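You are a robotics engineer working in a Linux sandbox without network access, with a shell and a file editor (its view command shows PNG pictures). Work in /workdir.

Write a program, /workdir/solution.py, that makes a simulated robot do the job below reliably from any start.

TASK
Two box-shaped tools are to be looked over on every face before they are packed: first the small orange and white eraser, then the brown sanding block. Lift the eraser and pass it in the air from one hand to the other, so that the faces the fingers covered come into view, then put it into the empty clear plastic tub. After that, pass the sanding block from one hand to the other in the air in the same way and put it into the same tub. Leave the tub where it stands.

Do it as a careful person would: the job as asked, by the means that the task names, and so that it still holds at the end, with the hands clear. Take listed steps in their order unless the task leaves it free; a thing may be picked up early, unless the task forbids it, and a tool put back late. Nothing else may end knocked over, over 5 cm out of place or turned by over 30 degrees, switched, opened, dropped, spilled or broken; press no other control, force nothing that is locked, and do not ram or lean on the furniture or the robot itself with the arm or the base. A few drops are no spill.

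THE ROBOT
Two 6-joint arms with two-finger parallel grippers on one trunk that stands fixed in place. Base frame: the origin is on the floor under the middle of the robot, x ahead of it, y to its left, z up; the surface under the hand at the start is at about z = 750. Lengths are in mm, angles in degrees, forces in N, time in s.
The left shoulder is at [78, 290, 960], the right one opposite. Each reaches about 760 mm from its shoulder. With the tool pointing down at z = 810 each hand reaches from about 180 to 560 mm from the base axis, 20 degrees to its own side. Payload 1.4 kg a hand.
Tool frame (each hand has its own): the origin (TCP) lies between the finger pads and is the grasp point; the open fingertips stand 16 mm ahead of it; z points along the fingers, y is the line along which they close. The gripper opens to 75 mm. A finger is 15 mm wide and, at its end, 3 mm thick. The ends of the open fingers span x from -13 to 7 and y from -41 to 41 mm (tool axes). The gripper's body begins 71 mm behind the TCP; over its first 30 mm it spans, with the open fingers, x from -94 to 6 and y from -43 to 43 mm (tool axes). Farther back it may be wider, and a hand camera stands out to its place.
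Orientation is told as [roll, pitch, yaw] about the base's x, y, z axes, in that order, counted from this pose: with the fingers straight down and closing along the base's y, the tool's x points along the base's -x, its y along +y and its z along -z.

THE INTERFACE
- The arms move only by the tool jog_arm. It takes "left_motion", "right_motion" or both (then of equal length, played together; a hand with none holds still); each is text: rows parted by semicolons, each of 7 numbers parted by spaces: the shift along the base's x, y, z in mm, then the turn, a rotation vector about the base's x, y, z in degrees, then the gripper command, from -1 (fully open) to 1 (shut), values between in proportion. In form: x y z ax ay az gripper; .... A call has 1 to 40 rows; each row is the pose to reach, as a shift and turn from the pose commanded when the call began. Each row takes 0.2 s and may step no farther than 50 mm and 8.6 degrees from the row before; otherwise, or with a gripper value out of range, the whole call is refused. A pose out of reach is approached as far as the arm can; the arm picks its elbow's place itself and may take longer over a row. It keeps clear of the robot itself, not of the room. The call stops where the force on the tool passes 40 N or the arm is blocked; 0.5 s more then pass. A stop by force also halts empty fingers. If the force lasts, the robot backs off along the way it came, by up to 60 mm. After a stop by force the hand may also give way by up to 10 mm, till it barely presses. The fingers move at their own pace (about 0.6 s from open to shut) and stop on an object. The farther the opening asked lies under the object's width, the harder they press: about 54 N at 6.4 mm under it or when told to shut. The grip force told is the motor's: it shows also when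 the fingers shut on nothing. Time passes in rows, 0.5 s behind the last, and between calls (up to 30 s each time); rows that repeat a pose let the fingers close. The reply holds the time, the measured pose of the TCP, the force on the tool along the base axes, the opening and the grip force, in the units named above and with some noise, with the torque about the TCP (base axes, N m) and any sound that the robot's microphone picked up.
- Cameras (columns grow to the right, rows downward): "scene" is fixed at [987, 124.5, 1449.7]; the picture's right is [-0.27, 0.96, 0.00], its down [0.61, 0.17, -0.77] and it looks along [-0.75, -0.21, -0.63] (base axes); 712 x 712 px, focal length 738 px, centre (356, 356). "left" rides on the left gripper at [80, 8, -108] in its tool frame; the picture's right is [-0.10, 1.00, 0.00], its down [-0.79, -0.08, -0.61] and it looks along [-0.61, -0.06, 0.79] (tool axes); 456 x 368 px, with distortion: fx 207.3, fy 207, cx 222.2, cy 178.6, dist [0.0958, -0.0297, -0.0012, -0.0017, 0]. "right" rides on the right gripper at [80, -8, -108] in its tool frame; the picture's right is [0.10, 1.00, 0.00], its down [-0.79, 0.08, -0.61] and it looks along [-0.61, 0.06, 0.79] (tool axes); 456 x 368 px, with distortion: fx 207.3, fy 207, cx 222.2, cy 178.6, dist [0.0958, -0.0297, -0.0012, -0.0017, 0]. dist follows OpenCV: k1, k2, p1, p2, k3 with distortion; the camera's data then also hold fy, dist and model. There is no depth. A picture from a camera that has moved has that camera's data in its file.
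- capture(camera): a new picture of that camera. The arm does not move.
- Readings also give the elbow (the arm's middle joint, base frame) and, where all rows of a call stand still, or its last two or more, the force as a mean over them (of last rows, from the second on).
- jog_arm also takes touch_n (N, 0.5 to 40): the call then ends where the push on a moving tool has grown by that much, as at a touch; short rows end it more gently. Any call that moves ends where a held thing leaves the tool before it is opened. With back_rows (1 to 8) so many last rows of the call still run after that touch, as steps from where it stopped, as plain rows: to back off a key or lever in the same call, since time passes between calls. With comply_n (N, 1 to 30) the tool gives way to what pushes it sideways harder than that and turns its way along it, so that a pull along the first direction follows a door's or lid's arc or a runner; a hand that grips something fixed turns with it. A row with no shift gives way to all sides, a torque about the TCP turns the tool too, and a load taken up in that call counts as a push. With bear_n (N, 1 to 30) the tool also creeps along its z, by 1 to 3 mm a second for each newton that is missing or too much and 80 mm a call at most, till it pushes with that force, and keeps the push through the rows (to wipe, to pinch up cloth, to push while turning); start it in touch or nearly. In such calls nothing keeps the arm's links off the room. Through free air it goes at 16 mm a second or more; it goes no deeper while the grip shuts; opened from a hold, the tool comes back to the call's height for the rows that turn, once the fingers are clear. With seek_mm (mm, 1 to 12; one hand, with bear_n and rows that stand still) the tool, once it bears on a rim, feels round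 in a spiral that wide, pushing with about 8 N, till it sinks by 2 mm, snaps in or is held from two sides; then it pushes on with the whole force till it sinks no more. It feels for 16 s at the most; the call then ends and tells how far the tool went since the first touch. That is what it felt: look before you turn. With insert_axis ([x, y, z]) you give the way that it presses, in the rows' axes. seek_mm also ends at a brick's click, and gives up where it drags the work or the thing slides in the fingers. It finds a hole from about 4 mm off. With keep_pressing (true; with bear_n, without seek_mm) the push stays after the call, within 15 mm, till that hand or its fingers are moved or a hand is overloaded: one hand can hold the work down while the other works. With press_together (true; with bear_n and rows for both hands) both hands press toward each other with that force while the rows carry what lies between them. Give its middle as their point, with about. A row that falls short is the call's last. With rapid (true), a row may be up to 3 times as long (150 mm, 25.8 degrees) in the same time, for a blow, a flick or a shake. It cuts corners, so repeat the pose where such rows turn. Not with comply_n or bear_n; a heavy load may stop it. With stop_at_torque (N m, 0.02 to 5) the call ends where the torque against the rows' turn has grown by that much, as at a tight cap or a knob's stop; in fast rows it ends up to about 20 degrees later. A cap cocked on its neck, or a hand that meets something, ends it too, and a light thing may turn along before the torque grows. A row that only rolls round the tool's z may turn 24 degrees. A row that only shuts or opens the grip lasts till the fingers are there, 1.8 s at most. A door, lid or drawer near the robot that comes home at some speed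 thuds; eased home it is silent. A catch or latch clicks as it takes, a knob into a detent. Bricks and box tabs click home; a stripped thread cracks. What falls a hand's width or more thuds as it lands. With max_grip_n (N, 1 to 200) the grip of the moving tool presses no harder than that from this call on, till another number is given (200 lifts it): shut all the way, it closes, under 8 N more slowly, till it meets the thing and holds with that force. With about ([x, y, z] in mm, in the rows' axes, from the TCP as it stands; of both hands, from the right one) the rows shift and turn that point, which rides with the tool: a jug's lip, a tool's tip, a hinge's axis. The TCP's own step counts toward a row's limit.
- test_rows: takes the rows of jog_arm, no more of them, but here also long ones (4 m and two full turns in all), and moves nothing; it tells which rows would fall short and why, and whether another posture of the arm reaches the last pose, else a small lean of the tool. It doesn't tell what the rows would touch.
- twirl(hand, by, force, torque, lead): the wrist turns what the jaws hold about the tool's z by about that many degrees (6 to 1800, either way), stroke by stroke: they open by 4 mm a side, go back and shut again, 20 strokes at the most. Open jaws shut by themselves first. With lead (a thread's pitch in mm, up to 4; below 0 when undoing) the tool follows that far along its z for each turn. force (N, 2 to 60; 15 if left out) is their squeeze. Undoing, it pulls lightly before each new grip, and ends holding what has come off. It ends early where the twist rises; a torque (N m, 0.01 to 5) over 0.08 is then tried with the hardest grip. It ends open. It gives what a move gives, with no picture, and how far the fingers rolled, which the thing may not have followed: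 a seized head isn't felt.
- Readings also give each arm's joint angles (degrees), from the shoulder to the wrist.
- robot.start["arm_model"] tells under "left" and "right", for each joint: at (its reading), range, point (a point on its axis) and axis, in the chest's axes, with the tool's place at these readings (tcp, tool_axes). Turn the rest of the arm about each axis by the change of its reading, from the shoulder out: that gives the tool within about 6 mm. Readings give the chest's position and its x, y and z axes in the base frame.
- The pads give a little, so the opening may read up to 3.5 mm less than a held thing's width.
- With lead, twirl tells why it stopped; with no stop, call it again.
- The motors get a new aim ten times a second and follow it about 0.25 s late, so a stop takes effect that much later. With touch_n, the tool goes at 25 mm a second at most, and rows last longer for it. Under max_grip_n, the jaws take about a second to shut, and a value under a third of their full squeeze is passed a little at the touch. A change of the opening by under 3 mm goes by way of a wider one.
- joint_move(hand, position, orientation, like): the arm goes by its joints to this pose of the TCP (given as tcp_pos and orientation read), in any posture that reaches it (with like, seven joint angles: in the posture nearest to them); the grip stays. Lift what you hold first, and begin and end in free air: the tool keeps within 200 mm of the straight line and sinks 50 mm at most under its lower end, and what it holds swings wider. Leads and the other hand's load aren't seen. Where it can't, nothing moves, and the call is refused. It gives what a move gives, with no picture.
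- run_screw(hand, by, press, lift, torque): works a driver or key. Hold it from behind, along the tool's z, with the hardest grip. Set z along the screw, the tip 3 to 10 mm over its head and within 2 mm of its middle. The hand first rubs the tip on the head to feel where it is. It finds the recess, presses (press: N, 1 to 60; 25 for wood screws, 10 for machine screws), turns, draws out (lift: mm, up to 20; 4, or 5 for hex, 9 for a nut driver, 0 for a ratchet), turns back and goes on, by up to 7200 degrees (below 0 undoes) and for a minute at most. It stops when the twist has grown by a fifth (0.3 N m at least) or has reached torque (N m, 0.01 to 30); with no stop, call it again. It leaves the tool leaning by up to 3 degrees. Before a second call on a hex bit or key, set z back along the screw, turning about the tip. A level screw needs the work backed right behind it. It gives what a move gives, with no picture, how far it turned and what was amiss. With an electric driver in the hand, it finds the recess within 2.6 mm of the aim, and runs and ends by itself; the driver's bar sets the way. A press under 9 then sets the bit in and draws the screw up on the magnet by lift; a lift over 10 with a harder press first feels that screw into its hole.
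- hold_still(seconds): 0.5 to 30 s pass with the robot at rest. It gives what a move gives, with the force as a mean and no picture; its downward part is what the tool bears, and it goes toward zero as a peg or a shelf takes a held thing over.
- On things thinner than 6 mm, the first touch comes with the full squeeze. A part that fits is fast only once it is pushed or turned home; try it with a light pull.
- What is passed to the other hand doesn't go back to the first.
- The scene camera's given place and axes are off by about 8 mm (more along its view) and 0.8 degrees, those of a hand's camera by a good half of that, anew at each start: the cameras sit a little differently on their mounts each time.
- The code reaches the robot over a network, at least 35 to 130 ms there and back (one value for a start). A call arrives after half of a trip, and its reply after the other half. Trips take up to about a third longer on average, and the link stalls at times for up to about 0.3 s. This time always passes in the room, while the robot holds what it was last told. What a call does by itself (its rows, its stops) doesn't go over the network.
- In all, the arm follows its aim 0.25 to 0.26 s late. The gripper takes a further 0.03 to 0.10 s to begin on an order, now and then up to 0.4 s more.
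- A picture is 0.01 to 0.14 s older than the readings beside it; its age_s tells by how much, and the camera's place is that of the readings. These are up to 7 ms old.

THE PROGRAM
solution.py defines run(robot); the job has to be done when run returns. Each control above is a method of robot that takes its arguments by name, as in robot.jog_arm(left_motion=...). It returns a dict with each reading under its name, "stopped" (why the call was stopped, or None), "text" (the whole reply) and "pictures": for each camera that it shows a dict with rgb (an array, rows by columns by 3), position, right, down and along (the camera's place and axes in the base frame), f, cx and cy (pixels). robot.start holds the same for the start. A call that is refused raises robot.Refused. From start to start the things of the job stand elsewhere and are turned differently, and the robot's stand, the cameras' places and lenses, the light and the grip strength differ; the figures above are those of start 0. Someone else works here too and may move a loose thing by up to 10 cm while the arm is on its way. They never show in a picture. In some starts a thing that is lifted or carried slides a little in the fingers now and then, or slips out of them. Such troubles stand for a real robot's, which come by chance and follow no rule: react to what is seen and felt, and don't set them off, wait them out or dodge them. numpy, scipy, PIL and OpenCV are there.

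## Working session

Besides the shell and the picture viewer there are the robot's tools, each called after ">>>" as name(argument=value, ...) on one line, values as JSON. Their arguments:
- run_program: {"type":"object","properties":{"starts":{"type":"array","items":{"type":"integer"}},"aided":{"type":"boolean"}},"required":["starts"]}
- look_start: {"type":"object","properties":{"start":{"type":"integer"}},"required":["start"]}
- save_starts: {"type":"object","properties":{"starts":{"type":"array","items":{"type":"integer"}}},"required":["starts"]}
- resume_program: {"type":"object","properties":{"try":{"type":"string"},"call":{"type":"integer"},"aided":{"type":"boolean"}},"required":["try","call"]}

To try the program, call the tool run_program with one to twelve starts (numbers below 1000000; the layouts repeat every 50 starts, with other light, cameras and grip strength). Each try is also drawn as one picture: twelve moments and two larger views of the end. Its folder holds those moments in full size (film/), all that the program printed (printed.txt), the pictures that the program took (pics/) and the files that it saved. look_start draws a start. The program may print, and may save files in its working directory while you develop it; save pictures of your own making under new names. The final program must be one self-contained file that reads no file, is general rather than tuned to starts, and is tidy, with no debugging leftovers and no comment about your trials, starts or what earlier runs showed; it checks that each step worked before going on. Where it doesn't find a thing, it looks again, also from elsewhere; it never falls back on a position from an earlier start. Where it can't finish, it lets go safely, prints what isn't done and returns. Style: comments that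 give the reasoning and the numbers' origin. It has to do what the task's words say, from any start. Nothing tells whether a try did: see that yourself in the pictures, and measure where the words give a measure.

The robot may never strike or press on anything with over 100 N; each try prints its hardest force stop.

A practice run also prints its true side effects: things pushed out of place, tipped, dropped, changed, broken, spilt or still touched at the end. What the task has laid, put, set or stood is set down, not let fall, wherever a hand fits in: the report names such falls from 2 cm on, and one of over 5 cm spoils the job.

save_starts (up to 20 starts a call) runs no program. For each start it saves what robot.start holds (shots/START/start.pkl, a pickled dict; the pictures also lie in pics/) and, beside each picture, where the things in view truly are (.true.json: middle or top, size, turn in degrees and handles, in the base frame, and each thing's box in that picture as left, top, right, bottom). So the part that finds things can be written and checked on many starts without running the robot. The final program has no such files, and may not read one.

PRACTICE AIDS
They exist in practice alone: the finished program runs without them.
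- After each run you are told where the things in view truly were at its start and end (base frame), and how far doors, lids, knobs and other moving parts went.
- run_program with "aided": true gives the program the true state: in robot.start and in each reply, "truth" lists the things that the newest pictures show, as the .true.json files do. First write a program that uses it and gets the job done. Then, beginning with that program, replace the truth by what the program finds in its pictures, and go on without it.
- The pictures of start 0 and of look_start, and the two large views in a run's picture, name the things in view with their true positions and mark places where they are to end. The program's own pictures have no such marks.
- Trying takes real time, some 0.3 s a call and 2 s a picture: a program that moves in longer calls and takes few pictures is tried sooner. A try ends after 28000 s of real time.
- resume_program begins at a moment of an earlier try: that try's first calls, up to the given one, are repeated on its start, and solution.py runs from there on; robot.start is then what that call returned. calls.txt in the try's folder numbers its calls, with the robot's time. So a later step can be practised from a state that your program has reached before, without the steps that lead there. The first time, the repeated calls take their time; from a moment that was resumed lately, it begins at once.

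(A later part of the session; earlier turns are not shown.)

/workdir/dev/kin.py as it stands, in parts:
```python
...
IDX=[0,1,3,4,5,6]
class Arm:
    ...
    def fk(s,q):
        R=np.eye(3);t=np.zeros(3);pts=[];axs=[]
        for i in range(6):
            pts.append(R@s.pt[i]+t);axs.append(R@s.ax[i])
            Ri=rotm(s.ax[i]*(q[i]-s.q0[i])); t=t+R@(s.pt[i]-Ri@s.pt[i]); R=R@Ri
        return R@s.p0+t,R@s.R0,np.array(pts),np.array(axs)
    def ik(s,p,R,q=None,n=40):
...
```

```bash
cd /workdir; cat > dev/probe_base.py <<'E'
import numpy as np, pickle, time
from scipy.spatial.transform import Rotation as Rot
R_DOWN=np.diag([-1.,1,-1])
def rotm(v): return Rot.from_rotvec(v).as_matrix()
def rotv(R): return Rot.from_matrix(R).as_rotvec()
def ori(o): return Rot.from_euler('xyz',o,degrees=True).as_matrix()@R_DOWN
LOG=[]
class P:
    def __init__(s,robot):
        s.r=robot; s.st=robot.start; s.grip={'left':-1,'right':-1}; LOG.append(('start',robot.start))
    def pose(s,h): return np.array(s.st[h+'_tcp_pos']),ori(s.st[h+'_orientation'])
    def call(s,name,tag='',**k):
        r=getattr(s.r,name)(**k); LOG.append((tag or name,r))
        if 'left_tcp_pos' in r: s.st=r
        return r
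    def show(s,h,tag=''):
        r=s.st; print(tag,'t',r['t'],r[h+'_tcp_pos'],r[h+'_orientation'],'F',r[h+'_force'],'op',r[h+'_opening'],r[h+'_gripper_force'],r[h+'_joint angles'],r['stopped'],list(r.get('pictures',{})))
    def shift(s,h,d,w=(0,0,0),step=35,n=None,hold=0,tag='',**k):
        d=np.array(d,float); w=np.array(w,float)
        n=n or int(max(1,np.ceil(np.linalg.norm(d)/step),np.ceil(np.linalg.norm(w)/7)))
        rows=[np.r_[d*i/n,w*i/n,s.grip[h]] for i in list(range(1,n+1))+[n]*hold]
        r=s.call('jog_arm',tag,**{h+'_motion':';'.join(' '.join('%.2f'%x for x in r) for r in rows)},**k); s.show(h,tag); return r
    def goto(s,h,p,R,**k):
        p0,R0=s.pose(h); return s.shift(h,np.array(p)-p0,np.degrees(rotv(R@R0.T)),**k)
    def save(s): pickle.dump(LOG,open('log.pkl','wb'))
def down(yaw): return rotm([0,0,np.radians(yaw)])@R_DOWN
E
cat dev/probe_base.py > solution.py; cat >> solution.py <<'E'
def run(robot):
    p=P(robot)
    print(robot.start['truth'])
    e=[x for x in robot.start['truth'] if x['name']=='eraser'][0]
    c=np.array(e['centre']); 
    h='right'
    t0=time.time()
    r=p.goto(h,c+[0,0,120],down(-60)); print(r['text']); print(r.keys(), time.time()-t0)
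    t0=time.time(); r=p.call('capture',camera=h); print(r['text'],r.keys(),time.time()-t0); print(r['truth'])
    p.goto(h,c+[0,0,120],down(-60))
    r=p.call('hold_still',seconds=1); p.show(h,'still')
    for d in ([2,0,0],[2,0,0],[2,0,0],[-2,0,0],[-2,0,0],[-2,0,0],[0,2,0],[0,2,0],[0,2,0],[0,-2,0],[0,-2,0],[0,-2,0],[0,0,2],[0,0,2],[0,0,2],[0,0,-2],[0,0,-2],[0,0,-2]):
        p.shift(h,d,tag=str(d))
    p.goto(h,c+[0,0,70],down(-60)); p.call('capture',camera=h)
    p.goto(h,c+[0,0,40],down(-60)); p.call('capture',camera=h)
    r=p.shift(h,[0,0,-50],step=5,touch_n=5); print(r['text'])
    p.call('capture',camera=h); p.call('capture',camera='scene')
    p.shift(h,[0,0,0],n=3)
    p.grip[h]=1
    r=p.shift(h,[0,0,0],n=1); print(r['text'])
    p.call('capture',camera=h)
    p.shift(h,[0,0,100])
    p.call('capture',camera=h); p.call('capture',camera='scene')
    p.save()
E
```

```text
(no output)
```

>>> run_program(starts=[0], aided=true)

```text
start 0: the program ran to its end; ended at 27 s after 35 calls; force stops 0; side effects: none; picture: runs/003_start0/film.png
truly, at the start (base frame, mm): eraser middle [514.0, -190.0, 756.0], turned -60.0 degrees; scrap tub middle [394.0, 1.0, 785.0], turned -64.0 degrees; sanding block middle [443.0, 223.0, 765.0], turned -13.0 degrees; foam offcut middle [678.0, 183.0, 789.0], turned 3.0 degrees
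truly, at the end (base frame, mm): eraser middle [514.0, -190.0, 756.0], turned -60.0 degrees; scrap tub middle [394.0, 1.0, 785.0], turned -64.0 degrees; sanding block middle [443.0, 223.0, 765.0], turned -13.0 degrees; foam flower middle [811.0, -173.0, 791.0], turned 90.0 degrees; foam flower middle [809.0, -95.0, 791.0], turned 90.0 degrees; foam tulip middle [836.0, -176.0, 807.0], turned 90.0 degrees; foam tulip middle [821.0, -45.0, 807.0], turned 90.0 degrees; foam flower middle [806.0, -17.0, 791.0], turned 90.0 degrees; foam flower middle [855.0, -213.0, 791.0], turned 90.0 degrees; wooden box lid middle [700.0, -476.0, 819.0], turned to -0.0 degrees (shut 0.0, open 100.0); wooden box middle [700.0, -476.0, 781.0], turned 85.0 degrees; foam flower middle [835.0, 34.0, 791.0], turned 90.0 degrees; foam offcut middle [678.0, 183.0, 789.0], turned 3.0 degrees; foam offcut middle [731.0, 172.0, 806.0], turned 67.0 degrees; foam offcut middle [722.0, 179.0, 823.0], turned 94.0 degrees
truly, parts that move: wooden box lid turns from 0 (shut) to 100 (open) degrees: -0 at the start, -0 to -0 on the way, -0 at the end
6, -190.8, 797.8] [0.6, -0.1, -59.8] F [-7.8, 0.1, 1.3] op 75.0 0.0 [8.5, 55.2, 0.0, 65.2, 58.9, 89.9, 68.3] None []
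 t 23.4 [513.0, -190.3, 781.0] [0.1, 0.0, -59.7] F [0.1, 0.3, -0.2] op 75.0 0.1 [8.6, 57.1, 0.0, 65.6, 57.2, 89.9, 68.3] stopped in row 5 (right hand): the force on the tool changed by as much as was asked; the commanded pose now lies on the row's line, as far along as the tool got []
t: 23.4
left_tcp_pos: [300.3, 143.7, 1011.8]
left_orientation: [-0.5, 0.0, -0.1]
left_force: [0.5, 0.5, 0.1]
left_wrist_torque: [0.0, 0.0, 0.01]
left_opening: 75.1
left_gripper_force: 0.0
left_joint angles: [28.6, 11.6, 0.0, 84.5, 83.6, 89.6, 28.5]
left_elbow: [124.1, 266.4, 1220.0]
right_tcp_pos: [513.0, -190.3, 781.0]
right_orientation: [0.1, 0.0, -59.7]
right_force: [0.1, 0.3, -0.2]
right_wrist_torque: [0.04, 0.0, 0.01]
right_opening: 75.0
right_gripper_force: 0.1
right_joint angles: [8.6, 57.1, 0.0, 65.6, 57.2, 89.9, 68.3]
right_elbow: [299.5, -262.1, 1102.2]
right joints allow a turn about the tool's z of: [40.0, -190.0]
chest position: [0.1, 0.1, 959.9]
chest axes: [[1.0, 0.0, 0.0], [0.0, 1.0, 0.0], [0.0, 0.0, 1.0]]
stopped in row 5 (right hand): the force on the tool changed by as much as was asked; the commanded pose now lies on the row's line, as far along as the tool got
 t 24.7 [513.0, -190.3, 781.1] [0.1, 0.0, -59.7] F [1.2, 1.5, -0.9] op 75.0 0.1 [8.6, 57.1, 0.0, 65.6, 57.2, 89.9, 68.3] None []
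 t 25.9 [512.8, -190.8, 782.1] [0.0, 0.1, -59.8] F [4.8, 0.8, -0.2] op 0.0 40.1 [8.5, 57.1, 0.0, 65.5, 57.5, 89.9, 68.3] None []
t: 25.9
left_tcp_pos: [300.3, 143.7, 1011.8]
left_orientation: [-0.5, 0.0, -0.1]
left_force: [0.3, -0.1, -0.2]
left_mean force: [0.22, -0.26, 0.01]
left_wrist_torque: [0.01, 0.01, 0.02]
left_opening: 75.1
left_gripper_force: 0.1
left_joint angles: [28.6, 11.6, 0.0, 84.5, 83.6, 89.6, 28.5]
left_elbow: [124.1, 266.4, 1220.0]
right_tcp_pos: [512.8, -190.8, 782.1]
right_orientation: [0.0, 0.1, -59.8]
right_force: [4.8, 0.8, -0.2]
right_mean force: [2.0, 0.49, -0.86]
right_wrist_torque: [-0.01, 0.03, -0.06]
right_opening: 0.0
right_gripper_force: 40.1
right_joint angles: [8.5, 57.1, 0.0, 65.5, 57.5, 89.9, 68.3]
right_elbow: [299.5, -262.1, 1102.2]
right joints allow a turn about the tool's z of: [40.0, -190.0]
chest position: [0.1, 0.1, 959.9]
chest axes: [[1.0, 0.0, 0.0], [0.0, 1.0, 0.0], [0.0, 0.0, 1.0]]
 t 27.1 [511.6, -190.0, 875.6] [-0.8, 0.4, -59.7] F [-6.5, -0.8, -2.1] op 0.0 40.0 [8.6, 53.0, 0.0, 51.5, 76.4, 89.9, 68.3] None []
```

```bash
cd /workdir; ls runs/003_start0 runs/003_start0/pics; grep -v '^left_\|^chest' runs/003_start0/printed.txt | cut -c1-220 | head -72; head -5 runs/003_start0/calls.txt
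```

```text
runs/003_start0:
calls.txt
film
film.png
log.pkl
pics
printed.txt
solution.py

runs/003_start0/pics:
000_left.json
000_left.png
000_right.json
000_right.png
000_scene.json
000_scene.png
002_right.json
002_right.png
027_right.json
027_right.png
030_right.json
030_right.png
032_right.json
032_right.png
033_scene.json
033_scene.png
036_right.json
036_right.png
038_right.json
038_right.png
039_scene.json
039_scene.png
[{'name': 'eraser', 'centre': [514.0, -190.0, 756.0], 'size': [62.0, 22.0, 12.0], 'yaw': -60.0, 'tilt': 0, 'foot_top_z': [750.0, 762.0]}, {'name': 'scrap tub', 'centre': [394.0, 1.0, 785.0], 'size': [190.0, 130.0, 70.0],
 t 3.0 [514.7, -192.8, 878.2] [0.4, -0.2, -60.0] F [-4.8, -0.8, -1.0] op 75.0 0.1 [8.3, 51.9, 0.0, 52.9, 74.8, 90.1, 68.2] None []
t: 3.0
right_tcp_pos: [514.7, -192.8, 878.2]
right_orientation: [0.4, -0.2, -60.0]
right_force: [-4.8, -0.8, -1.0]
right_wrist_torque: [-0.02, 0.0, 0.04]
right_opening: 75.0
right_gripper_force: 0.1
right_joint angles: [8.3, 51.9, 0.0, 52.9, 74.8, 90.1, 68.2]
right_elbow: [282.4, -267.1, 1123.3]
right joints allow a turn about the tool's z of: [40.0, -190.0]
dict_keys(['stopped', 'text', 't', 'left_tcp_pos', 'left_orientation', 'left_force', 'left_wrist_torque', 'left_opening', 'left_gripper_force', 'left_joint angles', 'left_elbow', 'right_tcp_pos', 'right_orientation', 'ri
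taken dict_keys(['stopped', 'text', 'taken', 'truth', 'pictures']) 1.1461374759674072
[{'name': 'eraser', 'centre': [514.0, -190.0, 756.0], 'size': [62.0, 22.0, 12.0], 'yaw': -60.0, 'tilt': 0, 'foot_top_z': [750.0, 762.0]}, {'name': 'scrap tub', 'centre': [394.0, 1.0, 785.0], 'size': [190.0, 130.0, 70.0],
 t 3.9 [513.8, -189.7, 877.0] [-0.2, 0.0, -59.9] F [-7.3, -1.8, -1.9] op 75.0 0.0 [8.7, 52.6, 0.0, 51.9, 75.7, 90.1, 68.6] None []
still t 5.4 [513.9, -189.7, 877.1] [-0.1, 0.0, -59.9] F [-5.8, -1.4, -1.0] op 75.0 0.1 [8.7, 52.6, 0.0, 51.9, 75.6, 90.1, 68.6] None []
[2, 0, 0] t 6.2 [516.0, -189.3, 876.5] [0.0, -0.1, -59.9] F [-6.8, -1.9, -0.9] op 75.0 0.0 [8.7, 53.2, 0.0, 50.9, 76.0, 90.1, 68.6] None []
[2, 0, 0] t 7.0 [517.1, -189.0, 877.0] [0.0, -0.1, -59.9] F [-6.4, -1.6, -0.7] op 75.0 0.1 [8.7, 53.6, 0.0, 50.0, 76.4, 90.1, 68.6] None []
[2, 0, 0] t 7.8 [519.1, -188.7, 877.9] [0.0, -0.1, -59.9] F [-7.1, -0.9, -0.7] op 75.0 0.2 [8.7, 54.4, 0.0, 48.3, 77.3, 90.1, 68.6] None []
[-2, 0, 0] t 8.6 [518.6, -188.9, 876.7] [-0.1, -0.1, -59.9] F [2.3, 1.0, 0.3] op 75.0 0.1 [8.7, 54.3, 0.0, 48.8, 77.0, 90.1, 68.6] None []
[-2, 0, 0] t 9.3 [515.2, -189.1, 872.0] [-0.8, 0.2, -59.9] F [4.8, 0.1, 0.3] op 75.0 0.1 [8.7, 54.2, 0.0, 50.2, 76.5, 90.1, 68.6] None []
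[-2, 0, 0] t 10.1 [512.9, -189.3, 868.9] [-1.2, 0.4, -59.9] F [5.6, 0.1, -0.3] op 75.0 0.0 [8.7, 53.9, 0.0, 51.3, 76.0, 90.1, 68.6] None []
[0, 2, 0] t 10.9 [512.9, -187.7, 868.8] [-1.1, 0.4, -59.9] F [2.9, 0.7, -0.7] op 75.0 0.0 [8.9, 54.0, 0.0, 51.3, 76.0, 90.1, 68.8] None []
[0, 2, 0] t 11.7 [512.4, -185.2, 868.7] [-1.1, 0.4, -59.9] F [-0.8, -0.4, -1.6] op 75.0 0.0 [9.2, 54.0, 0.0, 51.3, 75.9, 90.1, 69.1] None []
[0, 2, 0] t 12.5 [512.2, -183.4, 868.6] [-1.1, 0.3, -59.8] F [0.9, -0.2, -1.3] op 75.0 0.2 [9.4, 54.0, 0.0, 51.3, 75.9, 90.1, 69.3] None []
[0, -2, 0] t 13.3 [512.4, -184.3, 868.6] [-1.1, 0.3, -59.9] F [5.9, -0.2, -0.3] op 75.0 0.1 [9.3, 53.9, 0.0, 51.4, 75.8, 90.1, 69.2] None []
[0, -2, 0] t 14.0 [512.6, -185.1, 868.5] [-1.1, 0.3, -60.0] F [2.5, 0.8, -0.6] op 75.0 0.0 [9.2, 53.9, 0.0, 51.4, 75.9, 90.1, 69.2] None []
[0, -2, 0] t 14.8 [512.4, -185.9, 868.2] [-1.1, 0.3, -60.0] F [6.9, 0.2, 0.0] op 75.0 0.2 [9.1, 53.8, 0.0, 51.6, 75.7, 90.1, 69.1] None []
[0, 0, 2] t 15.6 [511.3, -186.3, 869.1] [-1.4, 0.5, -60.1] F [4.5, 1.7, -1.2] op 75.0 0.1 [9.1, 53.9, 0.0, 51.5, 76.2, 90.0, 69.1] None []
[0, 0, 2] t 16.4 [511.1, -186.4, 869.5] [-1.4, 0.5, -60.1] F [2.1, 1.4, -1.0] op 75.0 0.1 [9.1, 53.8, 0.0, 51.5, 76.3, 90.1, 69.1] None []
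[0, 0, 2] t 17.2 [511.3, -186.6, 872.6] [-1.4, 0.5, -60.1] F [-1.8, 0.1, -2.7] op 75.0 0.0 [9.1, 53.9, 0.0, 50.6, 77.0, 90.1, 69.1] None []
[0, 0, -2] t 18.0 [512.4, -186.2, 872.4] [-1.1, 0.4, -60.1] F [13.0, 1.4, 1.7] op 75.0 0.0 [9.1, 53.8, 0.0, 50.8, 76.6, 90.1, 69.1] None []
[0, 0, -2] t 18.7 [512.8, -186.4, 871.4] [-1.0, 0.3, -60.1] F [7.1, 1.9, 0.4] op 75.0 0.0 [9.1, 53.8, 0.0, 50.9, 76.3, 90.0, 69.1] None []
[0, 0, -2] t 19.5 [511.8, -186.6, 868.6] [-1.1, 0.4, -60.1] F [5.5, 1.9, 0.7] op 75.0 0.0 [9.1, 53.7, 0.0, 51.8, 75.7, 90.0, 69.1] None []
 t 20.5 [517.8, -188.6, 834.3] [1.0, -0.4, -60.1] F [3.8, 1.1, 1.0] op 75.0 0.1 [8.7, 53.4, 0.0, 60.0, 65.5, 90.0, 68.8] None []
 t 21.7 [513.6, -190.8, 797.8] [0.6, -0.1, -59.8] F [-7.8, 0.1, 1.3] op 75.0 0.0 [8.5, 55.2, 0.0, 65.2, 58.9, 89.9, 68.3] None []
 t 23.4 [513.0, -190.3, 781.0] [0.1, 0.0, -59.7] F [0.1, 0.3, -0.2] op 75.0 0.1 [8.6, 57.1, 0.0, 65.6, 57.2, 89.9, 68.3] stopped in row 5 (right hand): the force on the tool changed by as much as was asked; the commanded
t: 23.4
right_tcp_pos: [513.0, -190.3, 781.0]
right_orientation: [0.1, 0.0, -59.7]
right_force: [0.1, 0.3, -0.2]
right_wrist_torque: [0.04, 0.0, 0.01]
right_opening: 75.0
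right_gripper_force: 0.1
right_joint angles: [8.6, 57.1, 0.0, 65.6, 57.2, 89.9, 68.3]
right_elbow: [299.5, -262.1, 1102.2]
right joints allow a turn about the tool's z of: [40.0, -190.0]
stopped in row 5 (right hand): the force on the tool changed by as much as was asked; the commanded pose now lies on the row's line, as far along as the tool got
 t 24.7 [513.0, -190.3, 781.1] [0.1, 0.0, -59.7] F [1.2, 1.5, -0.9] op 75.0 0.1 [8.6, 57.1, 0.0, 65.6, 57.2, 89.9, 68.3] None []
 t 25.9 [512.8, -190.8, 782.1] [0.0, 0.1, -59.8] F [4.8, 0.8, -0.2] op 0.0 40.1 [8.5, 57.1, 0.0, 65.5, 57.5, 89.9, 68.3] None []
t: 25.9
right_tcp_pos: [512.8, -190.8, 782.1]
right_orientation: [0.0, 0.1, -59.8]
right_force: [4.8, 0.8, -0.2]
right_mean force: [2.0, 0.49, -0.86]
right_wrist_torque: [-0.01, 0.03, -0.06]
right_opening: 0.0
right_gripper_force: 40.1
right_joint angles: [8.5, 57.1, 0.0, 65.5, 57.5, 89.9, 68.3]
right_elbow: [299.5, -262.1, 1102.2]
right joints allow a turn about the tool's z of: [40.0, -190.0]
 t 27.1 [511.6, -190.0, 875.6] [-0.8, 0.4, -59.7] F [-6.5, -0.8, -2.1] op 0.0 40.0 [8.6, 53.0, 0.0, 51.5, 76.4, 89.9, 68.3] None []
1 3.0 s jog_arm
2 3.1 s capture
3 3.9 s jog_arm
4 5.4 s hold_still
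5 6.2 s jog_arm
```

```bash
cd /workdir; cat > dev/mont.py <<'E'
import cv2, numpy as np, sys
# usage: mont.py out scale cols files...
out,sc,cols=sys.argv[1],float(sys.argv[2]),int(sys.argv[3])
ims=[]
for f in sys.argv[4:]:
    im=cv2.imread(f)
    if im.shape[0]>500: im=cv2.resize(im,(368,368),interpolation=cv2.INTER_AREA); im=cv2.copyMakeBorder(im,0,0,0,88,0)
    im=cv2.resize(im,None,fx=sc,fy=sc,interpolation=cv2.INTER_CUBIC); cv2.putText(im,f.split('/')[-1][:-4],(4,14),0,0.5,(0,255,0),1); ims.append(im)
while len(ims)%cols: ims.append(ims[0]*0)
cv2.imwrite(out,np.vstack([np.hstack(ims[i:i+cols]) for i in range(0,len(ims),cols)]))
E
python3 dev/mont.py dev/a.jpg 1.25 3 runs/003_start0/pics/0{02,27,30,32,36,38}_right.png
```

```text
(no output)
```

View /workdir/dev/a.jpg

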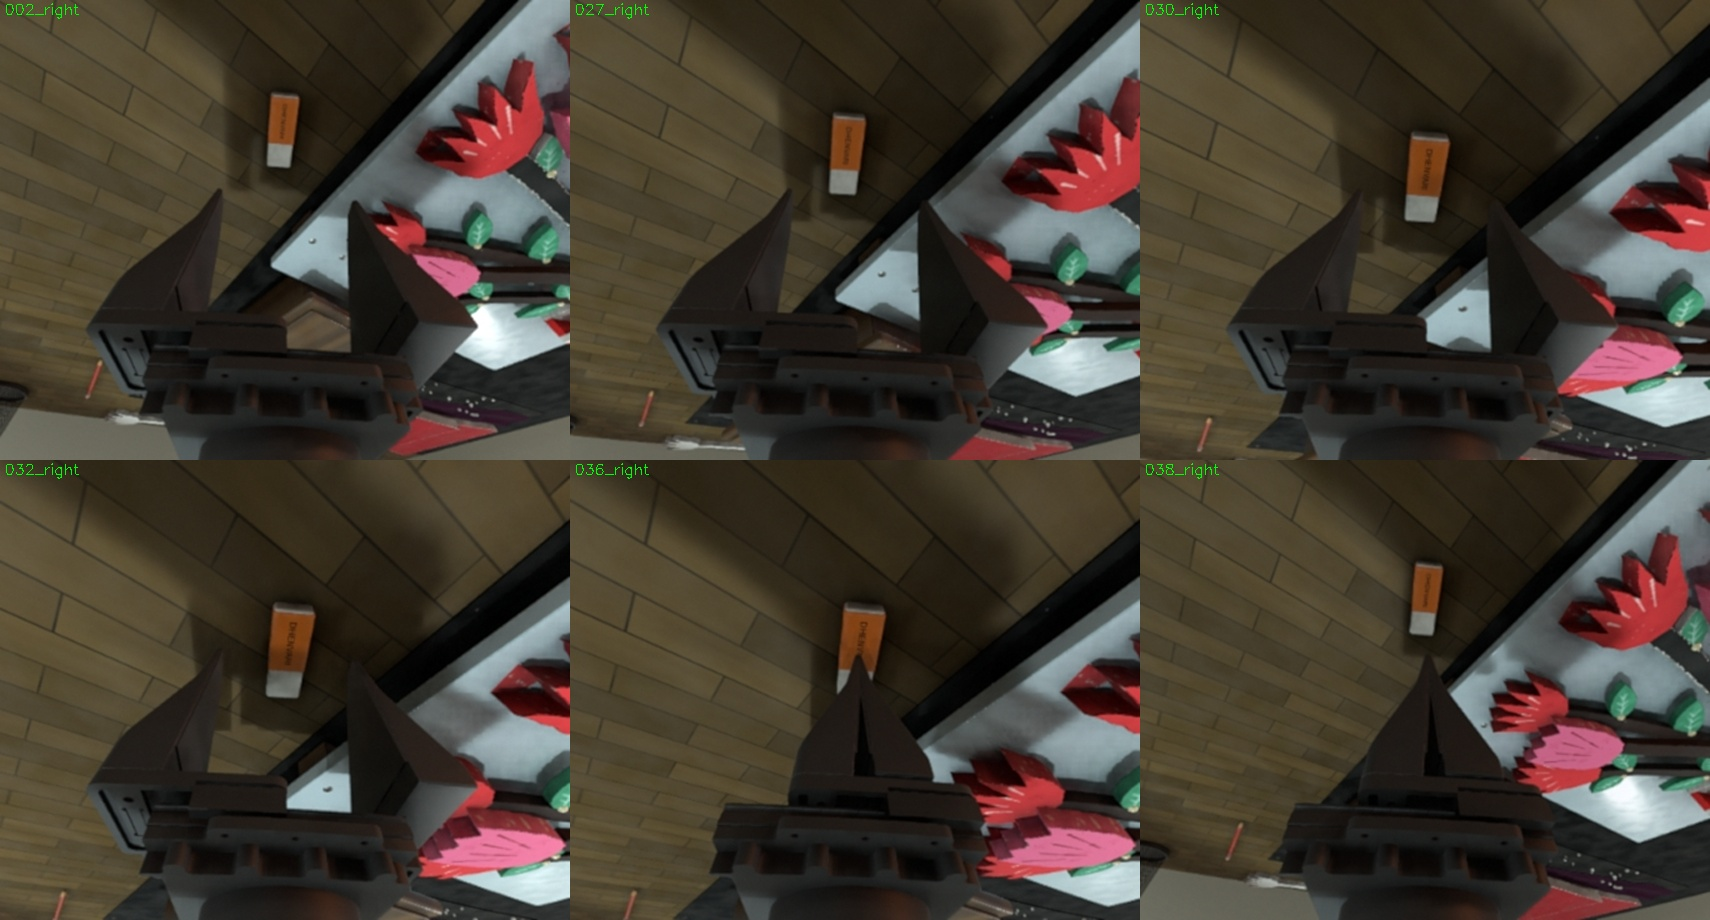

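```bash
cd /workdir; python3 -c "
import cv2, numpy as np
out=[]
for c in ['left','right']:
    ims=np.array([cv2.imread(f'shots/{s}/pics/000_{c}.png') for s in range(40)]).astype(np.float32)
    g=[]
    for im in ims:
        l=np.log(im+8)
        gx=cv2.Sobel(l,cv2.CV_32F,1,0); gy=cv2.Sobel(l,cv2.CV_32F,0,1)
        g.append(np.sqrt((gx**2+gy**2).sum(2)))
    g=np.array(g)
    m=np.clip(np.stack([g[1],g[7],g[12]],2)*90,0,255).astype(np.uint8)
    out.append(cv2.resize(m[120:,30:430],None,fx=2.2,fy=2.2,interpolation=cv2.INTER_CUBIC))
cv2.imwrite('dev/a.jpg',np.hstack(out))
"
```

```text
(no output)
```

View /workdir/dev/a.jpg

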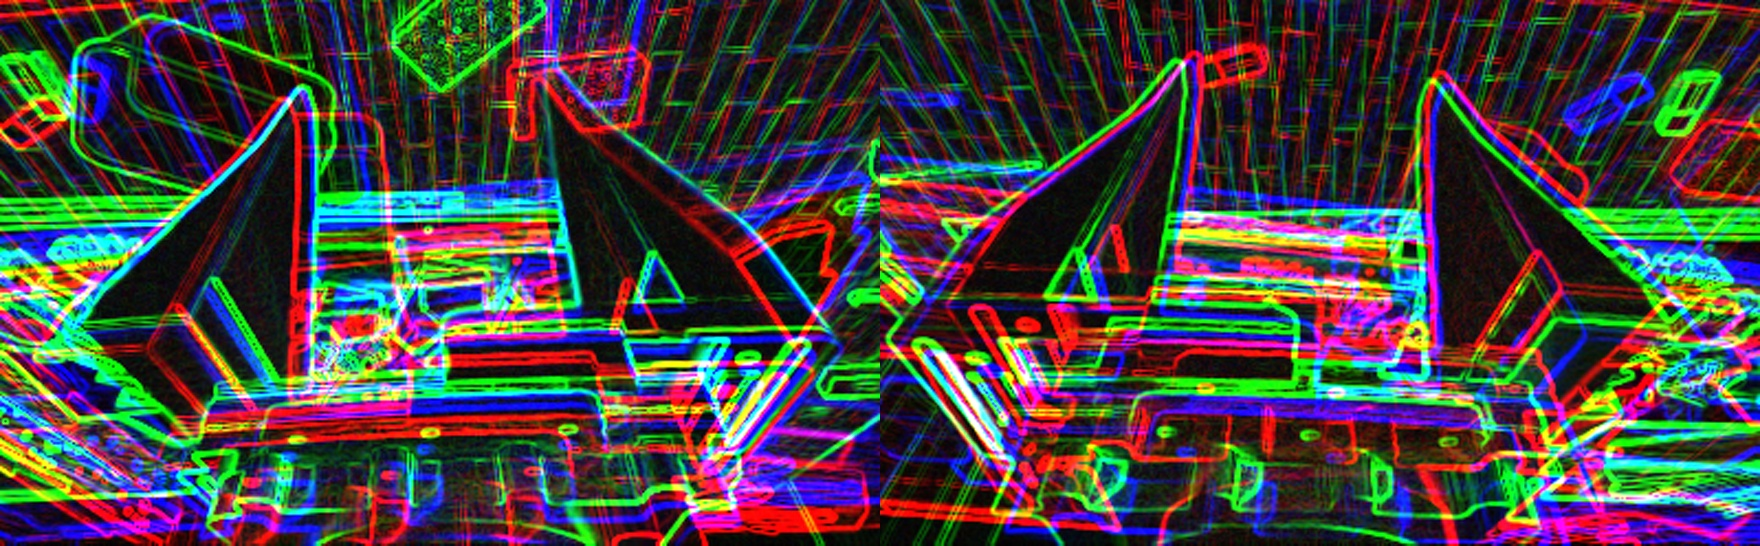

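```bash
cd /workdir; cat dev/probe_base.py > solution.py; sed -n '/^IDX/,$p' dev/kin.py >> solution.py; cat >> solution.py <<'E'
def jmove(p,arms,goal,tag=''):
    # joint-space move of one or both arms
    paths={}
    for h,(pp,R) in goal.items():
        a=arms[h]; q0=np.radians(np.array(p.st[h+'_joint angles'])[IDX]); q1,ok=a.ik(np.array(pp,float),R,q0,n=100)
        print(h,'ik',ok,np.degrees(q1).round())
        paths[h]=(q0,q1)
    for n in range(2,40):
        out={};good=True
        for h,(q0,q1) in paths.items():
            a=arms[h]; p0,R0=a.fk(q0)[:2]; rows=[];pl,Rl=p0,R0
            for i in range(1,n+1):
                pi,Ri=a.fk(q0+(q1-q0)*i/n)[:2]
                if np.linalg.norm(pi-pl)>35 or np.degrees(np.linalg.norm(rotv(Ri@Rl.T)))>7: good=False
                pl,Rl=pi,Ri
                rows.append(np.r_[pi-p0,np.degrees(rotv(Ri@R0.T)),p.grip[h]])
            out[h+'_motion']=';'.join(' '.join('%.2f'%x for x in r) for r in rows)
        if good: break
    r=p.call('jog_arm',tag,**out)
    for h in goal: p.show(h,tag)
def frame(x,z):
    x=np.array(x,float);z=np.array(z,float);z/=np.linalg.norm(z);x-=z*(x@z);x/=np.linalg.norm(x)
    return np.c_[x,np.cross(z,x),z]
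def run(robot):
    p=P(robot); arms={h:Arm(robot.start,h) for h in ('left','right')}
    jmove(p,arms,{'left':([480,250,1000],frame([0,0,-1],[1,0,0])),'right':([480,-250,1000],frame([0,0,-1],[1,0,0]))})
    for g in (-1,-0.3,0.4,0.9,-1):
        p.grip={'left':g,'right':g}
        p.call('jog_arm',left_motion='0 0 0 0 0 0 %g'%g,right_motion='0 0 0 0 0 0 %g'%g); p.show('left'); p.show('right')
        if g!=-1 or len(LOG)<5:
            for h in ('left','right'): p.call('capture',camera=h)
    # family 2
    RA=frame([0.02,0.6,0.8],[0.08,0.79,-0.6]); L=RA[:,0]; RB=frame(-L,-RA[:,1] if RA[0,1]<0 else RA[:,1])
    c=np.array([490,-150,930.])
    jmove(p,arms,{'right':(c-15*L,RA)})
    jmove(p,arms,{'left':([400,50,950],frame([0,-.3,-.9],[1,-.1,0]))})
    jmove(p,arms,{'left':(c+25*L-70*RB[:,2],RB)})
    for h in ('left','right','scene'): p.call('capture',camera=h)
    p.save()
E
```

```text
(no output)
```

>>> run_program(starts=[0,1,7], aided=true)

```text
start 0: the program ran to its end; ended at 20 s after 20 calls; force stops 0; side effects: none; picture: runs/004_start0/film.png
truly, at the start (base frame, mm): eraser middle [514.0, -190.0, 756.0], turned -60.0 degrees; scrap tub middle [394.0, 1.0, 785.0], turned -64.0 degrees; sanding block middle [443.0, 223.0, 765.0], turned -13.0 degrees; foam offcut middle [678.0, 183.0, 789.0], turned 3.0 degrees
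truly, at the end (base frame, mm): eraser middle [514.0, -190.0, 756.0], turned -60.0 degrees; scrap tub middle [394.0, 1.0, 785.0], turned -64.0 degrees; sanding block middle [443.0, 223.0, 765.0], turned -13.0 degrees; foam flower middle [809.0, -95.0, 791.0], turned 90.0 degrees; foam flower middle [811.0, -173.0, 791.0], turned 90.0 degrees; foam tulip middle [821.0, -45.0, 807.0], turned 90.0 degrees; foam flower middle [806.0, -17.0, 791.0], turned 90.0 degrees; foam tulip middle [836.0, -176.0, 807.0], turned 90.0 degrees; foam flower middle [855.0, -213.0, 791.0], turned 90.0 degrees; foam flower middle [835.0, 34.0, 791.0], turned 90.0 degrees; wooden box lid middle [700.0, -476.0, 819.0], turned to -0.0 degrees (shut 0.0, open 100.0); wooden box middle [700.0, -476.0, 781.0], turned 85.0 degrees; foam offcut middle [678.0, 183.0, 789.0], turned 3.0 degrees; foam offcut middle [722.0, 179.0, 823.0], turned 94.0 degrees; foam offcut middle [731.0, 172.0, 806.0], turned 67.0 degrees; foam leaf middle [797.0, 117.0, 785.0], turned 126.0 degrees
truly, parts that move: wooden box lid turns from 0 (shut) to 100 (open) degrees: -0 at the start, -0 to -0 on the way, -0 at the end
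left ik True [ 11.  -3. 152. -59. 101.   0.]
right ik True [ 11.  -3. 152. -59. 101.   0.]
 t 3.9 [480.9, 245.7, 998.6] [-12.8, -89.4, 12.4] F [3.8, -1.9, 1.1] op 75.1 0.1 [11.8, -2.5, 0.0, 151.3, -58.2, 101.4, 0.3] None []
 t 3.9 [483.3, -251.2, 996.9] [-17.3, -89.3, 17.5] F [3.8, -0.1, 0.0] op 75.0 0.0 [10.6, -1.8, 0.0, 151.2, -58.7, 100.4, -0.1] None []
 t 4.7 [480.9, 245.8, 998.6] [-11.1, -89.4, 10.7] F [3.5, -1.4, -0.3] op 75.1 0.1 [11.8, -2.5, 0.0, 151.3, -58.2, 101.5, 0.3] None []
 t 4.7 [482.8, -251.4, 997.7] [-20.0, -89.5, 20.2] F [3.6, -0.5, -0.4] op 75.0 0.1 [10.6, -2.0, 0.0, 151.3, -58.7, 100.4, -0.1] None []
 t 5.8 [480.7, 246.4, 997.7] [-7.6, -89.3, 7.4] F [2.0, -1.0, -1.0] op 49.1 0.1 [11.8, -2.5, 0.0, 151.4, -58.2, 101.6, 0.3] None []
 t 5.8 [482.4, -251.1, 997.4] [-21.7, -89.4, 21.6] F [2.9, -0.7, -0.4] op 48.9 0.0 [10.9, -2.0, 0.0, 151.3, -58.8, 101.0, -0.1] None []
 t 6.9 [480.6, 246.6, 997.7] [-7.3, -89.3, 7.3] F [2.3, -0.5, -0.4] op 23.1 0.1 [11.8, -2.5, 0.0, 151.4, -58.2, 101.8, 0.3] None []
 t 6.9 [482.4, -251.0, 997.4] [-21.7, -89.4, 21.7] F [3.0, -1.4, -0.7] op 23.1 0.1 [10.9, -2.0, 0.0, 151.3, -58.8, 101.0, -0.1] None []
 t 8.1 [480.5, 247.0, 997.6] [-7.3, -89.3, 7.2] F [2.4, -1.7, -1.4] op 4.0 0.1 [11.7, -2.5, 0.0, 151.4, -58.2, 101.5, 0.2] None []
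 t 8.1 [482.3, -250.9, 997.4] [-21.7, -89.4, 21.6] F [3.2, -1.3, -0.1] op 4.3 0.1 [10.9, -2.0, 0.0, 151.3, -58.8, 101.0, -0.1] None []
 t 9.4 [480.6, 247.5, 998.9] [-16.2, -89.5, 16.2] F [1.9, -0.1, -0.7] op 74.5 0.0 [11.7, -2.6, 0.0, 151.5, -58.3, 101.7, 0.2] None []
 t 9.4 [482.3, -250.9, 997.3] [-21.6, -89.4, 21.5] F [1.3, -0.2, 0.4] op 74.6 0.1 [10.9, -2.0, 0.0, 151.3, -58.8, 101.0, -0.1] None []
right ik True [-2. 38. 92. 46. 37. 93.]
 t 15.5 [485.2, -157.6, 921.2] [3.6, 51.8, -91.4] F [-6.2, 1.9, -0.2] op 74.6 0.0 [-2.0, 36.5, 0.0, 92.9, 45.6, 38.3, 93.5] None []
left ik True [ 51.  15. 151. -76. 136.  18.]
 t 17.5 [400.3, 53.3, 952.1] [-91.7, -72.0, 86.0] F [0.0, -1.3, -0.3] op 74.5 0.0 [51.0, 15.0, 0.0, 151.2, -77.0, 135.4, 17.5] None []
left ik True [ 63.  41. 110. -65. 149.  34.]
 t 19.3 [420.1, -128.5, 950.1] [-93.5, -52.7, 88.4] F [-2.6, 4.9, 1.9] op 74.5 0.0 [63.4, 40.6, 0.0, 110.8, -65.5, 149.0, 33.8] None []

start 1: the program ran to its end; ended at 19 s after 20 calls; force stops 0; side effects: none; picture: runs/004_start1/film.png
truly, at the start (base frame, mm): eraser middle [403.0, -166.0, 756.0], turned 142.0 degrees; scrap tub middle [426.0, 9.0, 785.0], turned 178.0 degrees; sanding block middle [411.0, 276.0, 765.0], turned -1.0 degrees; foam offcut middle [679.0, 251.0, 819.0], turned 96.0 degrees; foam offcut middle [678.0, 133.0, 789.0], turned 3.0 degrees
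truly, at the end (base frame, mm): eraser middle [403.0, -166.0, 756.0], turned 142.0 degrees; scrap tub middle [426.0, 9.0, 785.0], turned 178.0 degrees; sanding block middle [411.0, 276.0, 765.0], turned -1.0 degrees; foam flower middle [809.0, -145.0, 791.0], turned 90.0 degrees; foam flower middle [806.0, -67.0, 791.0], turned 90.0 degrees; foam flower middle [811.0, -223.0, 791.0], turned 90.0 degrees; foam tulip middle [821.0, -95.0, 807.0], turned 90.0 degrees; foam tulip middle [836.0, -226.0, 807.0], turned 90.0 degrees; foam flower middle [835.0, -16.0, 791.0], turned 90.0 degrees; foam offcut middle [678.0, 133.0, 789.0], turned 3.0 degrees; foam flower middle [855.0, -263.0, 791.0], turned 90.0 degrees; foam offcut middle [722.0, 129.0, 823.0], turned 94.0 degrees; foam offcut middle [731.0, 122.0, 806.0], turned 67.0 degrees; foam leaf middle [797.0, 67.0, 785.0], turned 126.0 degrees; foam scrap middle [855.0, 27.0, 786.0], turned 134.0 degrees
left ik True [ 11.  -3. 152. -59. 101.   0.]
right ik True [ 11.  -3. 152. -59. 101.  -0.]
 t 3.7 [483.9, 249.0, 997.1] [-9.4, -89.0, 9.1] F [4.6, -1.7, -0.7] op 74.8 0.1 [11.0, -1.9, 0.0, 150.8, -57.8, 100.7, 0.4] None []
 t 3.7 [482.1, -252.8, 997.0] [-24.2, -89.4, 24.1] F [4.3, -0.6, -2.5] op 75.0 0.0 [10.5, -2.0, 0.0, 151.5, -58.9, 100.6, -0.1] None []
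 t 4.4 [483.9, 248.9, 996.9] [-9.8, -89.0, 9.5] F [2.9, -2.0, -0.6] op 74.8 0.0 [11.0, -1.9, 0.0, 150.8, -57.8, 100.7, 0.4] None []
 t 4.4 [482.1, -252.7, 996.9] [-24.6, -89.4, 24.6] F [3.6, -0.1, -0.5] op 75.0 0.1 [10.5, -2.0, 0.0, 151.5, -58.9, 100.6, -0.2] None []
 t 5.5 [483.5, 248.7, 998.9] [-58.3, -89.6, 58.0] F [0.7, -1.3, 0.4] op 48.8 0.0 [11.0, -1.8, 0.0, 151.1, -59.1, 100.7, 0.4] None []
 t 5.5 [482.1, -252.9, 996.8] [-25.3, -89.4, 25.3] F [1.5, 0.1, -0.4] op 48.9 0.0 [10.5, -2.0, 0.0, 151.5, -58.9, 100.5, -0.2] None []
 t 6.6 [483.4, 248.8, 999.3] [-75.5, -89.7, 75.3] F [2.0, -1.0, 1.2] op 23.2 0.0 [11.0, -1.8, 0.0, 151.2, -59.3, 100.7, 0.3] None []
 t 6.6 [482.1, -252.7, 996.8] [-25.2, -89.4, 25.2] F [2.8, 1.1, -0.2] op 23.0 0.1 [10.5, -2.0, 0.0, 151.5, -58.9, 100.5, -0.2] None []
 t 7.7 [483.4, 248.9, 999.3] [-74.4, -89.7, 74.1] F [2.4, -1.3, -1.3] op 3.9 0.2 [11.0, -1.8, 0.0, 151.2, -59.2, 100.7, 0.3] None []
 t 7.7 [482.1, -252.9, 996.8] [-25.2, -89.4, 25.2] F [2.4, -0.1, 0.3] op 4.0 0.1 [10.5, -2.0, 0.0, 151.5, -58.9, 100.5, -0.2] None []
 t 9.0 [483.2, 249.7, 998.7] [-20.3, -89.7, 20.2] F [0.6, 0.0, -1.6] op 74.9 0.1 [11.0, -1.9, 0.0, 151.2, -59.0, 100.9, 0.2] None []
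 t 9.0 [482.1, -253.2, 996.7] [-25.1, -89.3, 25.0] F [1.4, 0.4, -0.6] op 75.1 0.0 [10.4, -2.0, 0.0, 151.5, -58.9, 100.5, -0.2] None []
right ik True [-2. 38. 92. 46. 37. 93.]
 t 15.1 [486.3, -155.4, 920.8] [3.4, 51.6, -91.6] F [-5.4, 2.0, -0.1] op 75.1 0.0 [-1.7, 36.7, 0.0, 92.6, 45.4, 38.5, 94.1] None []
left ik True [ 51.  15. 151. -76. 136.  18.]
 t 17.2 [398.9, 51.3, 952.1] [-91.4, -71.8, 85.9] F [0.5, 0.5, -0.1] op 74.9 0.0 [51.5, 15.1, 0.0, 150.9, -76.6, 136.1, 17.8] None []
left ik True [ 63.  41. 110. -65. 149.  34.]
 t 19.0 [420.7, -129.3, 952.4] [-93.2, -52.8, 87.7] F [-2.1, 4.9, 2.3] op 74.9 0.2 [63.2, 40.1, 0.0, 110.8, -64.7, 148.3, 34.0] None []

start 7: the program ran to its end; ended at 19 s after 20 calls; force stops 0; side effects: none; picture: runs/004_start7/film.png
truly, at the start (base frame, mm): eraser middle [477.0, -78.0, 756.0], turned 2.0 degrees; scrap tub middle [490.0, 84.0, 785.0], turned 64.0 degrees; sanding block middle [408.0, 300.0, 765.0], turned 132.0 degrees; foam offcut middle [729.0, 301.0, 819.0], turned 96.0 degrees
truly, at the end (base frame, mm): eraser middle [477.0, -78.0, 756.0], turned 2.0 degrees; scrap tub middle [490.0, 84.0, 785.0], turned 64.0 degrees; sanding block middle [408.0, 300.0, 765.0], turned 132.0 degrees; foam flower middle [859.0, -95.0, 791.0], turned 90.0 degrees; foam flower middle [861.0, -173.0, 791.0], turned 90.0 degrees; foam flower middle [856.0, -17.0, 791.0], turned 90.0 degrees; foam tulip middle [871.0, -45.0, 807.0], turned 90.0 degrees; foam tulip middle [886.0, -176.0, 807.0], turned 90.0 degrees; foam flower middle [885.0, 34.0, 791.0], turned 90.0 degrees; wooden box lid middle [750.0, -476.0, 819.0], turned to -0.0 degrees (shut 0.0, open 100.0); wooden box middle [750.0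, -476.0, 781.0], turned 85.0 degrees; foam offcut middle [728.0, 183.0, 789.0], turned 3.0 degrees
truly, parts that move: wooden box lid turns from 0 (shut) to 100 (open) degrees: -0 at the start, -0 to -0 on the way, -0 at the end
left ik True [ 11.  -3. 152. -59. 101.  -0.]
right ik True [ 11.  -3. 152. -59. 101.   0.]
 t 3.6 [481.9, 248.2, 996.3] [3.9, -89.1, -3.9] F [3.1, 0.4, -0.1] op 75.1 0.1 [11.5, -2.0, 0.0, 151.3, -58.4, 101.5, 0.1] None []
 t 3.6 [481.2, -250.9, 996.9] [-24.7, -89.2, 25.0] F [5.5, -0.2, -0.6] op 75.2 0.1 [10.8, -2.4, 0.0, 151.6, -58.4, 100.6, -0.2] None []
 t 4.4 [481.6, 248.3, 998.0] [0.7, -89.4, -0.7] F [2.7, -0.5, -0.8] op 75.1 0.2 [11.4, -2.3, 0.0, 151.3, -58.3, 101.5, 0.1] None []
 t 4.4 [481.2, -250.8, 996.8] [-24.8, -89.2, 25.1] F [4.0, 0.1, -0.4] op 75.2 0.2 [10.8, -2.4, 0.0, 151.6, -58.4, 100.5, -0.2] None []
 t 5.5 [481.7, 248.5, 998.1] [-2.3, -89.4, 2.4] F [2.3, -0.4, -0.1] op 48.7 0.1 [11.4, -2.3, 0.0, 151.3, -58.4, 101.4, 0.2] None []
 t 5.5 [481.3, -251.1, 996.8] [-25.3, -89.2, 25.6] F [2.9, -1.0, -0.8] op 48.9 0.1 [10.7, -2.4, 0.0, 151.6, -58.4, 100.5, -0.2] None []
 t 6.9 [481.7, 248.7, 998.1] [-2.4, -89.4, 2.5] F [2.5, 0.3, 0.4] op 23.0 0.1 [11.4, -2.3, 0.0, 151.3, -58.4, 101.4, 0.2] None []
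 t 6.9 [480.8, -251.1, 996.7] [-25.1, -89.2, 25.4] F [2.3, 0.1, -0.8] op 23.2 0.0 [10.7, -2.5, 0.0, 151.7, -58.4, 100.5, -0.2] None []
 t 8.0 [481.6, 248.5, 998.0] [-2.5, -89.4, 2.5] F [2.4, 0.8, 0.1] op 4.1 0.0 [11.4, -2.3, 0.0, 151.3, -58.4, 101.4, 0.2] None []
 t 8.0 [480.8, -251.3, 996.7] [-25.0, -89.2, 25.3] F [3.1, -0.1, -1.2] op 3.7 0.1 [10.7, -2.5, 0.0, 151.7, -58.4, 100.5, -0.2] None []
 t 9.2 [481.6, 248.5, 998.0] [-2.4, -89.4, 2.4] F [2.0, -0.3, -0.5] op 74.9 0.0 [11.4, -2.3, 0.0, 151.3, -58.4, 101.4, 0.2] None []
 t 9.2 [480.7, -251.0, 996.7] [-24.9, -89.2, 25.1] F [2.9, -0.8, -1.3] op 74.8 0.0 [10.8, -2.5, 0.0, 151.7, -58.4, 100.5, -0.2] None []
right ik True [-2. 38. 92. 46. 37. 93.]
 t 15.3 [487.8, -158.6, 921.8] [3.1, 51.6, -91.7] F [-7.5, 1.6, 0.7] op 74.8 0.0 [-2.2, 37.2, 0.0, 91.4, 46.9, 38.5, 93.2] None []
left ik True [ 51.  15. 151. -76. 136.  18.]
 t 17.4 [397.5, 51.7, 950.8] [-91.4, -72.4, 85.5] F [-1.3, 2.7, -1.1] op 74.9 0.1 [51.6, 15.1, 0.0, 151.4, -77.1, 135.8, 17.2] None []
left ik True [ 63.  41. 110. -65. 149.  34.]
 t 19.1 [422.7, -128.9, 954.1] [-93.9, -51.9, 88.6] F [-1.9, 5.5, 1.3] op 74.9 0.0 [63.1, 40.5, 0.0, 110.5, -65.6, 148.6, 34.1] None []
```

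```bash
cd /workdir; ls runs/004_start0/pics | tr '\n' ' '; python3 dev/mont.py dev/a.jpg 1.1 3 runs/004_start0/pics/0{03_left,06_left,09_left,18_left,19_right,20_scene}.png
```

```text
000_left.json 000_left.png 000_right.json 000_right.png 000_scene.json 000_scene.png 003_left.json 003_left.png 004_right.json 004_right.png 007_left.json 007_left.png 008_right.json 008_right.png 010_left.json 010_left.png 011_right.json 011_right.png 013_left.json 013_left.png 014_right.json 014_right.png 020_left.json 020_left.png 021_right.json 021_right.png 022_scene.json 022_scene.png [ WARN:0@0.022] global loadsave.cpp:275 findDecoder imread_('runs/004_start0/pics/006_left.png'): can't open/read file: check file path/integrity
Traceback (most recent call last):
  File "/workdir/dev/mont.py", line 7, in <module>
    if im.shape[0]>500: im=cv2.resize(im,(368,368),interpolation=cv2.INTER_AREA); im=cv2.copyMakeBorder(im,0,0,0,88,0)
       ^^^^^^^^
AttributeError: 'NoneType' object has no attribute 'shape'
```

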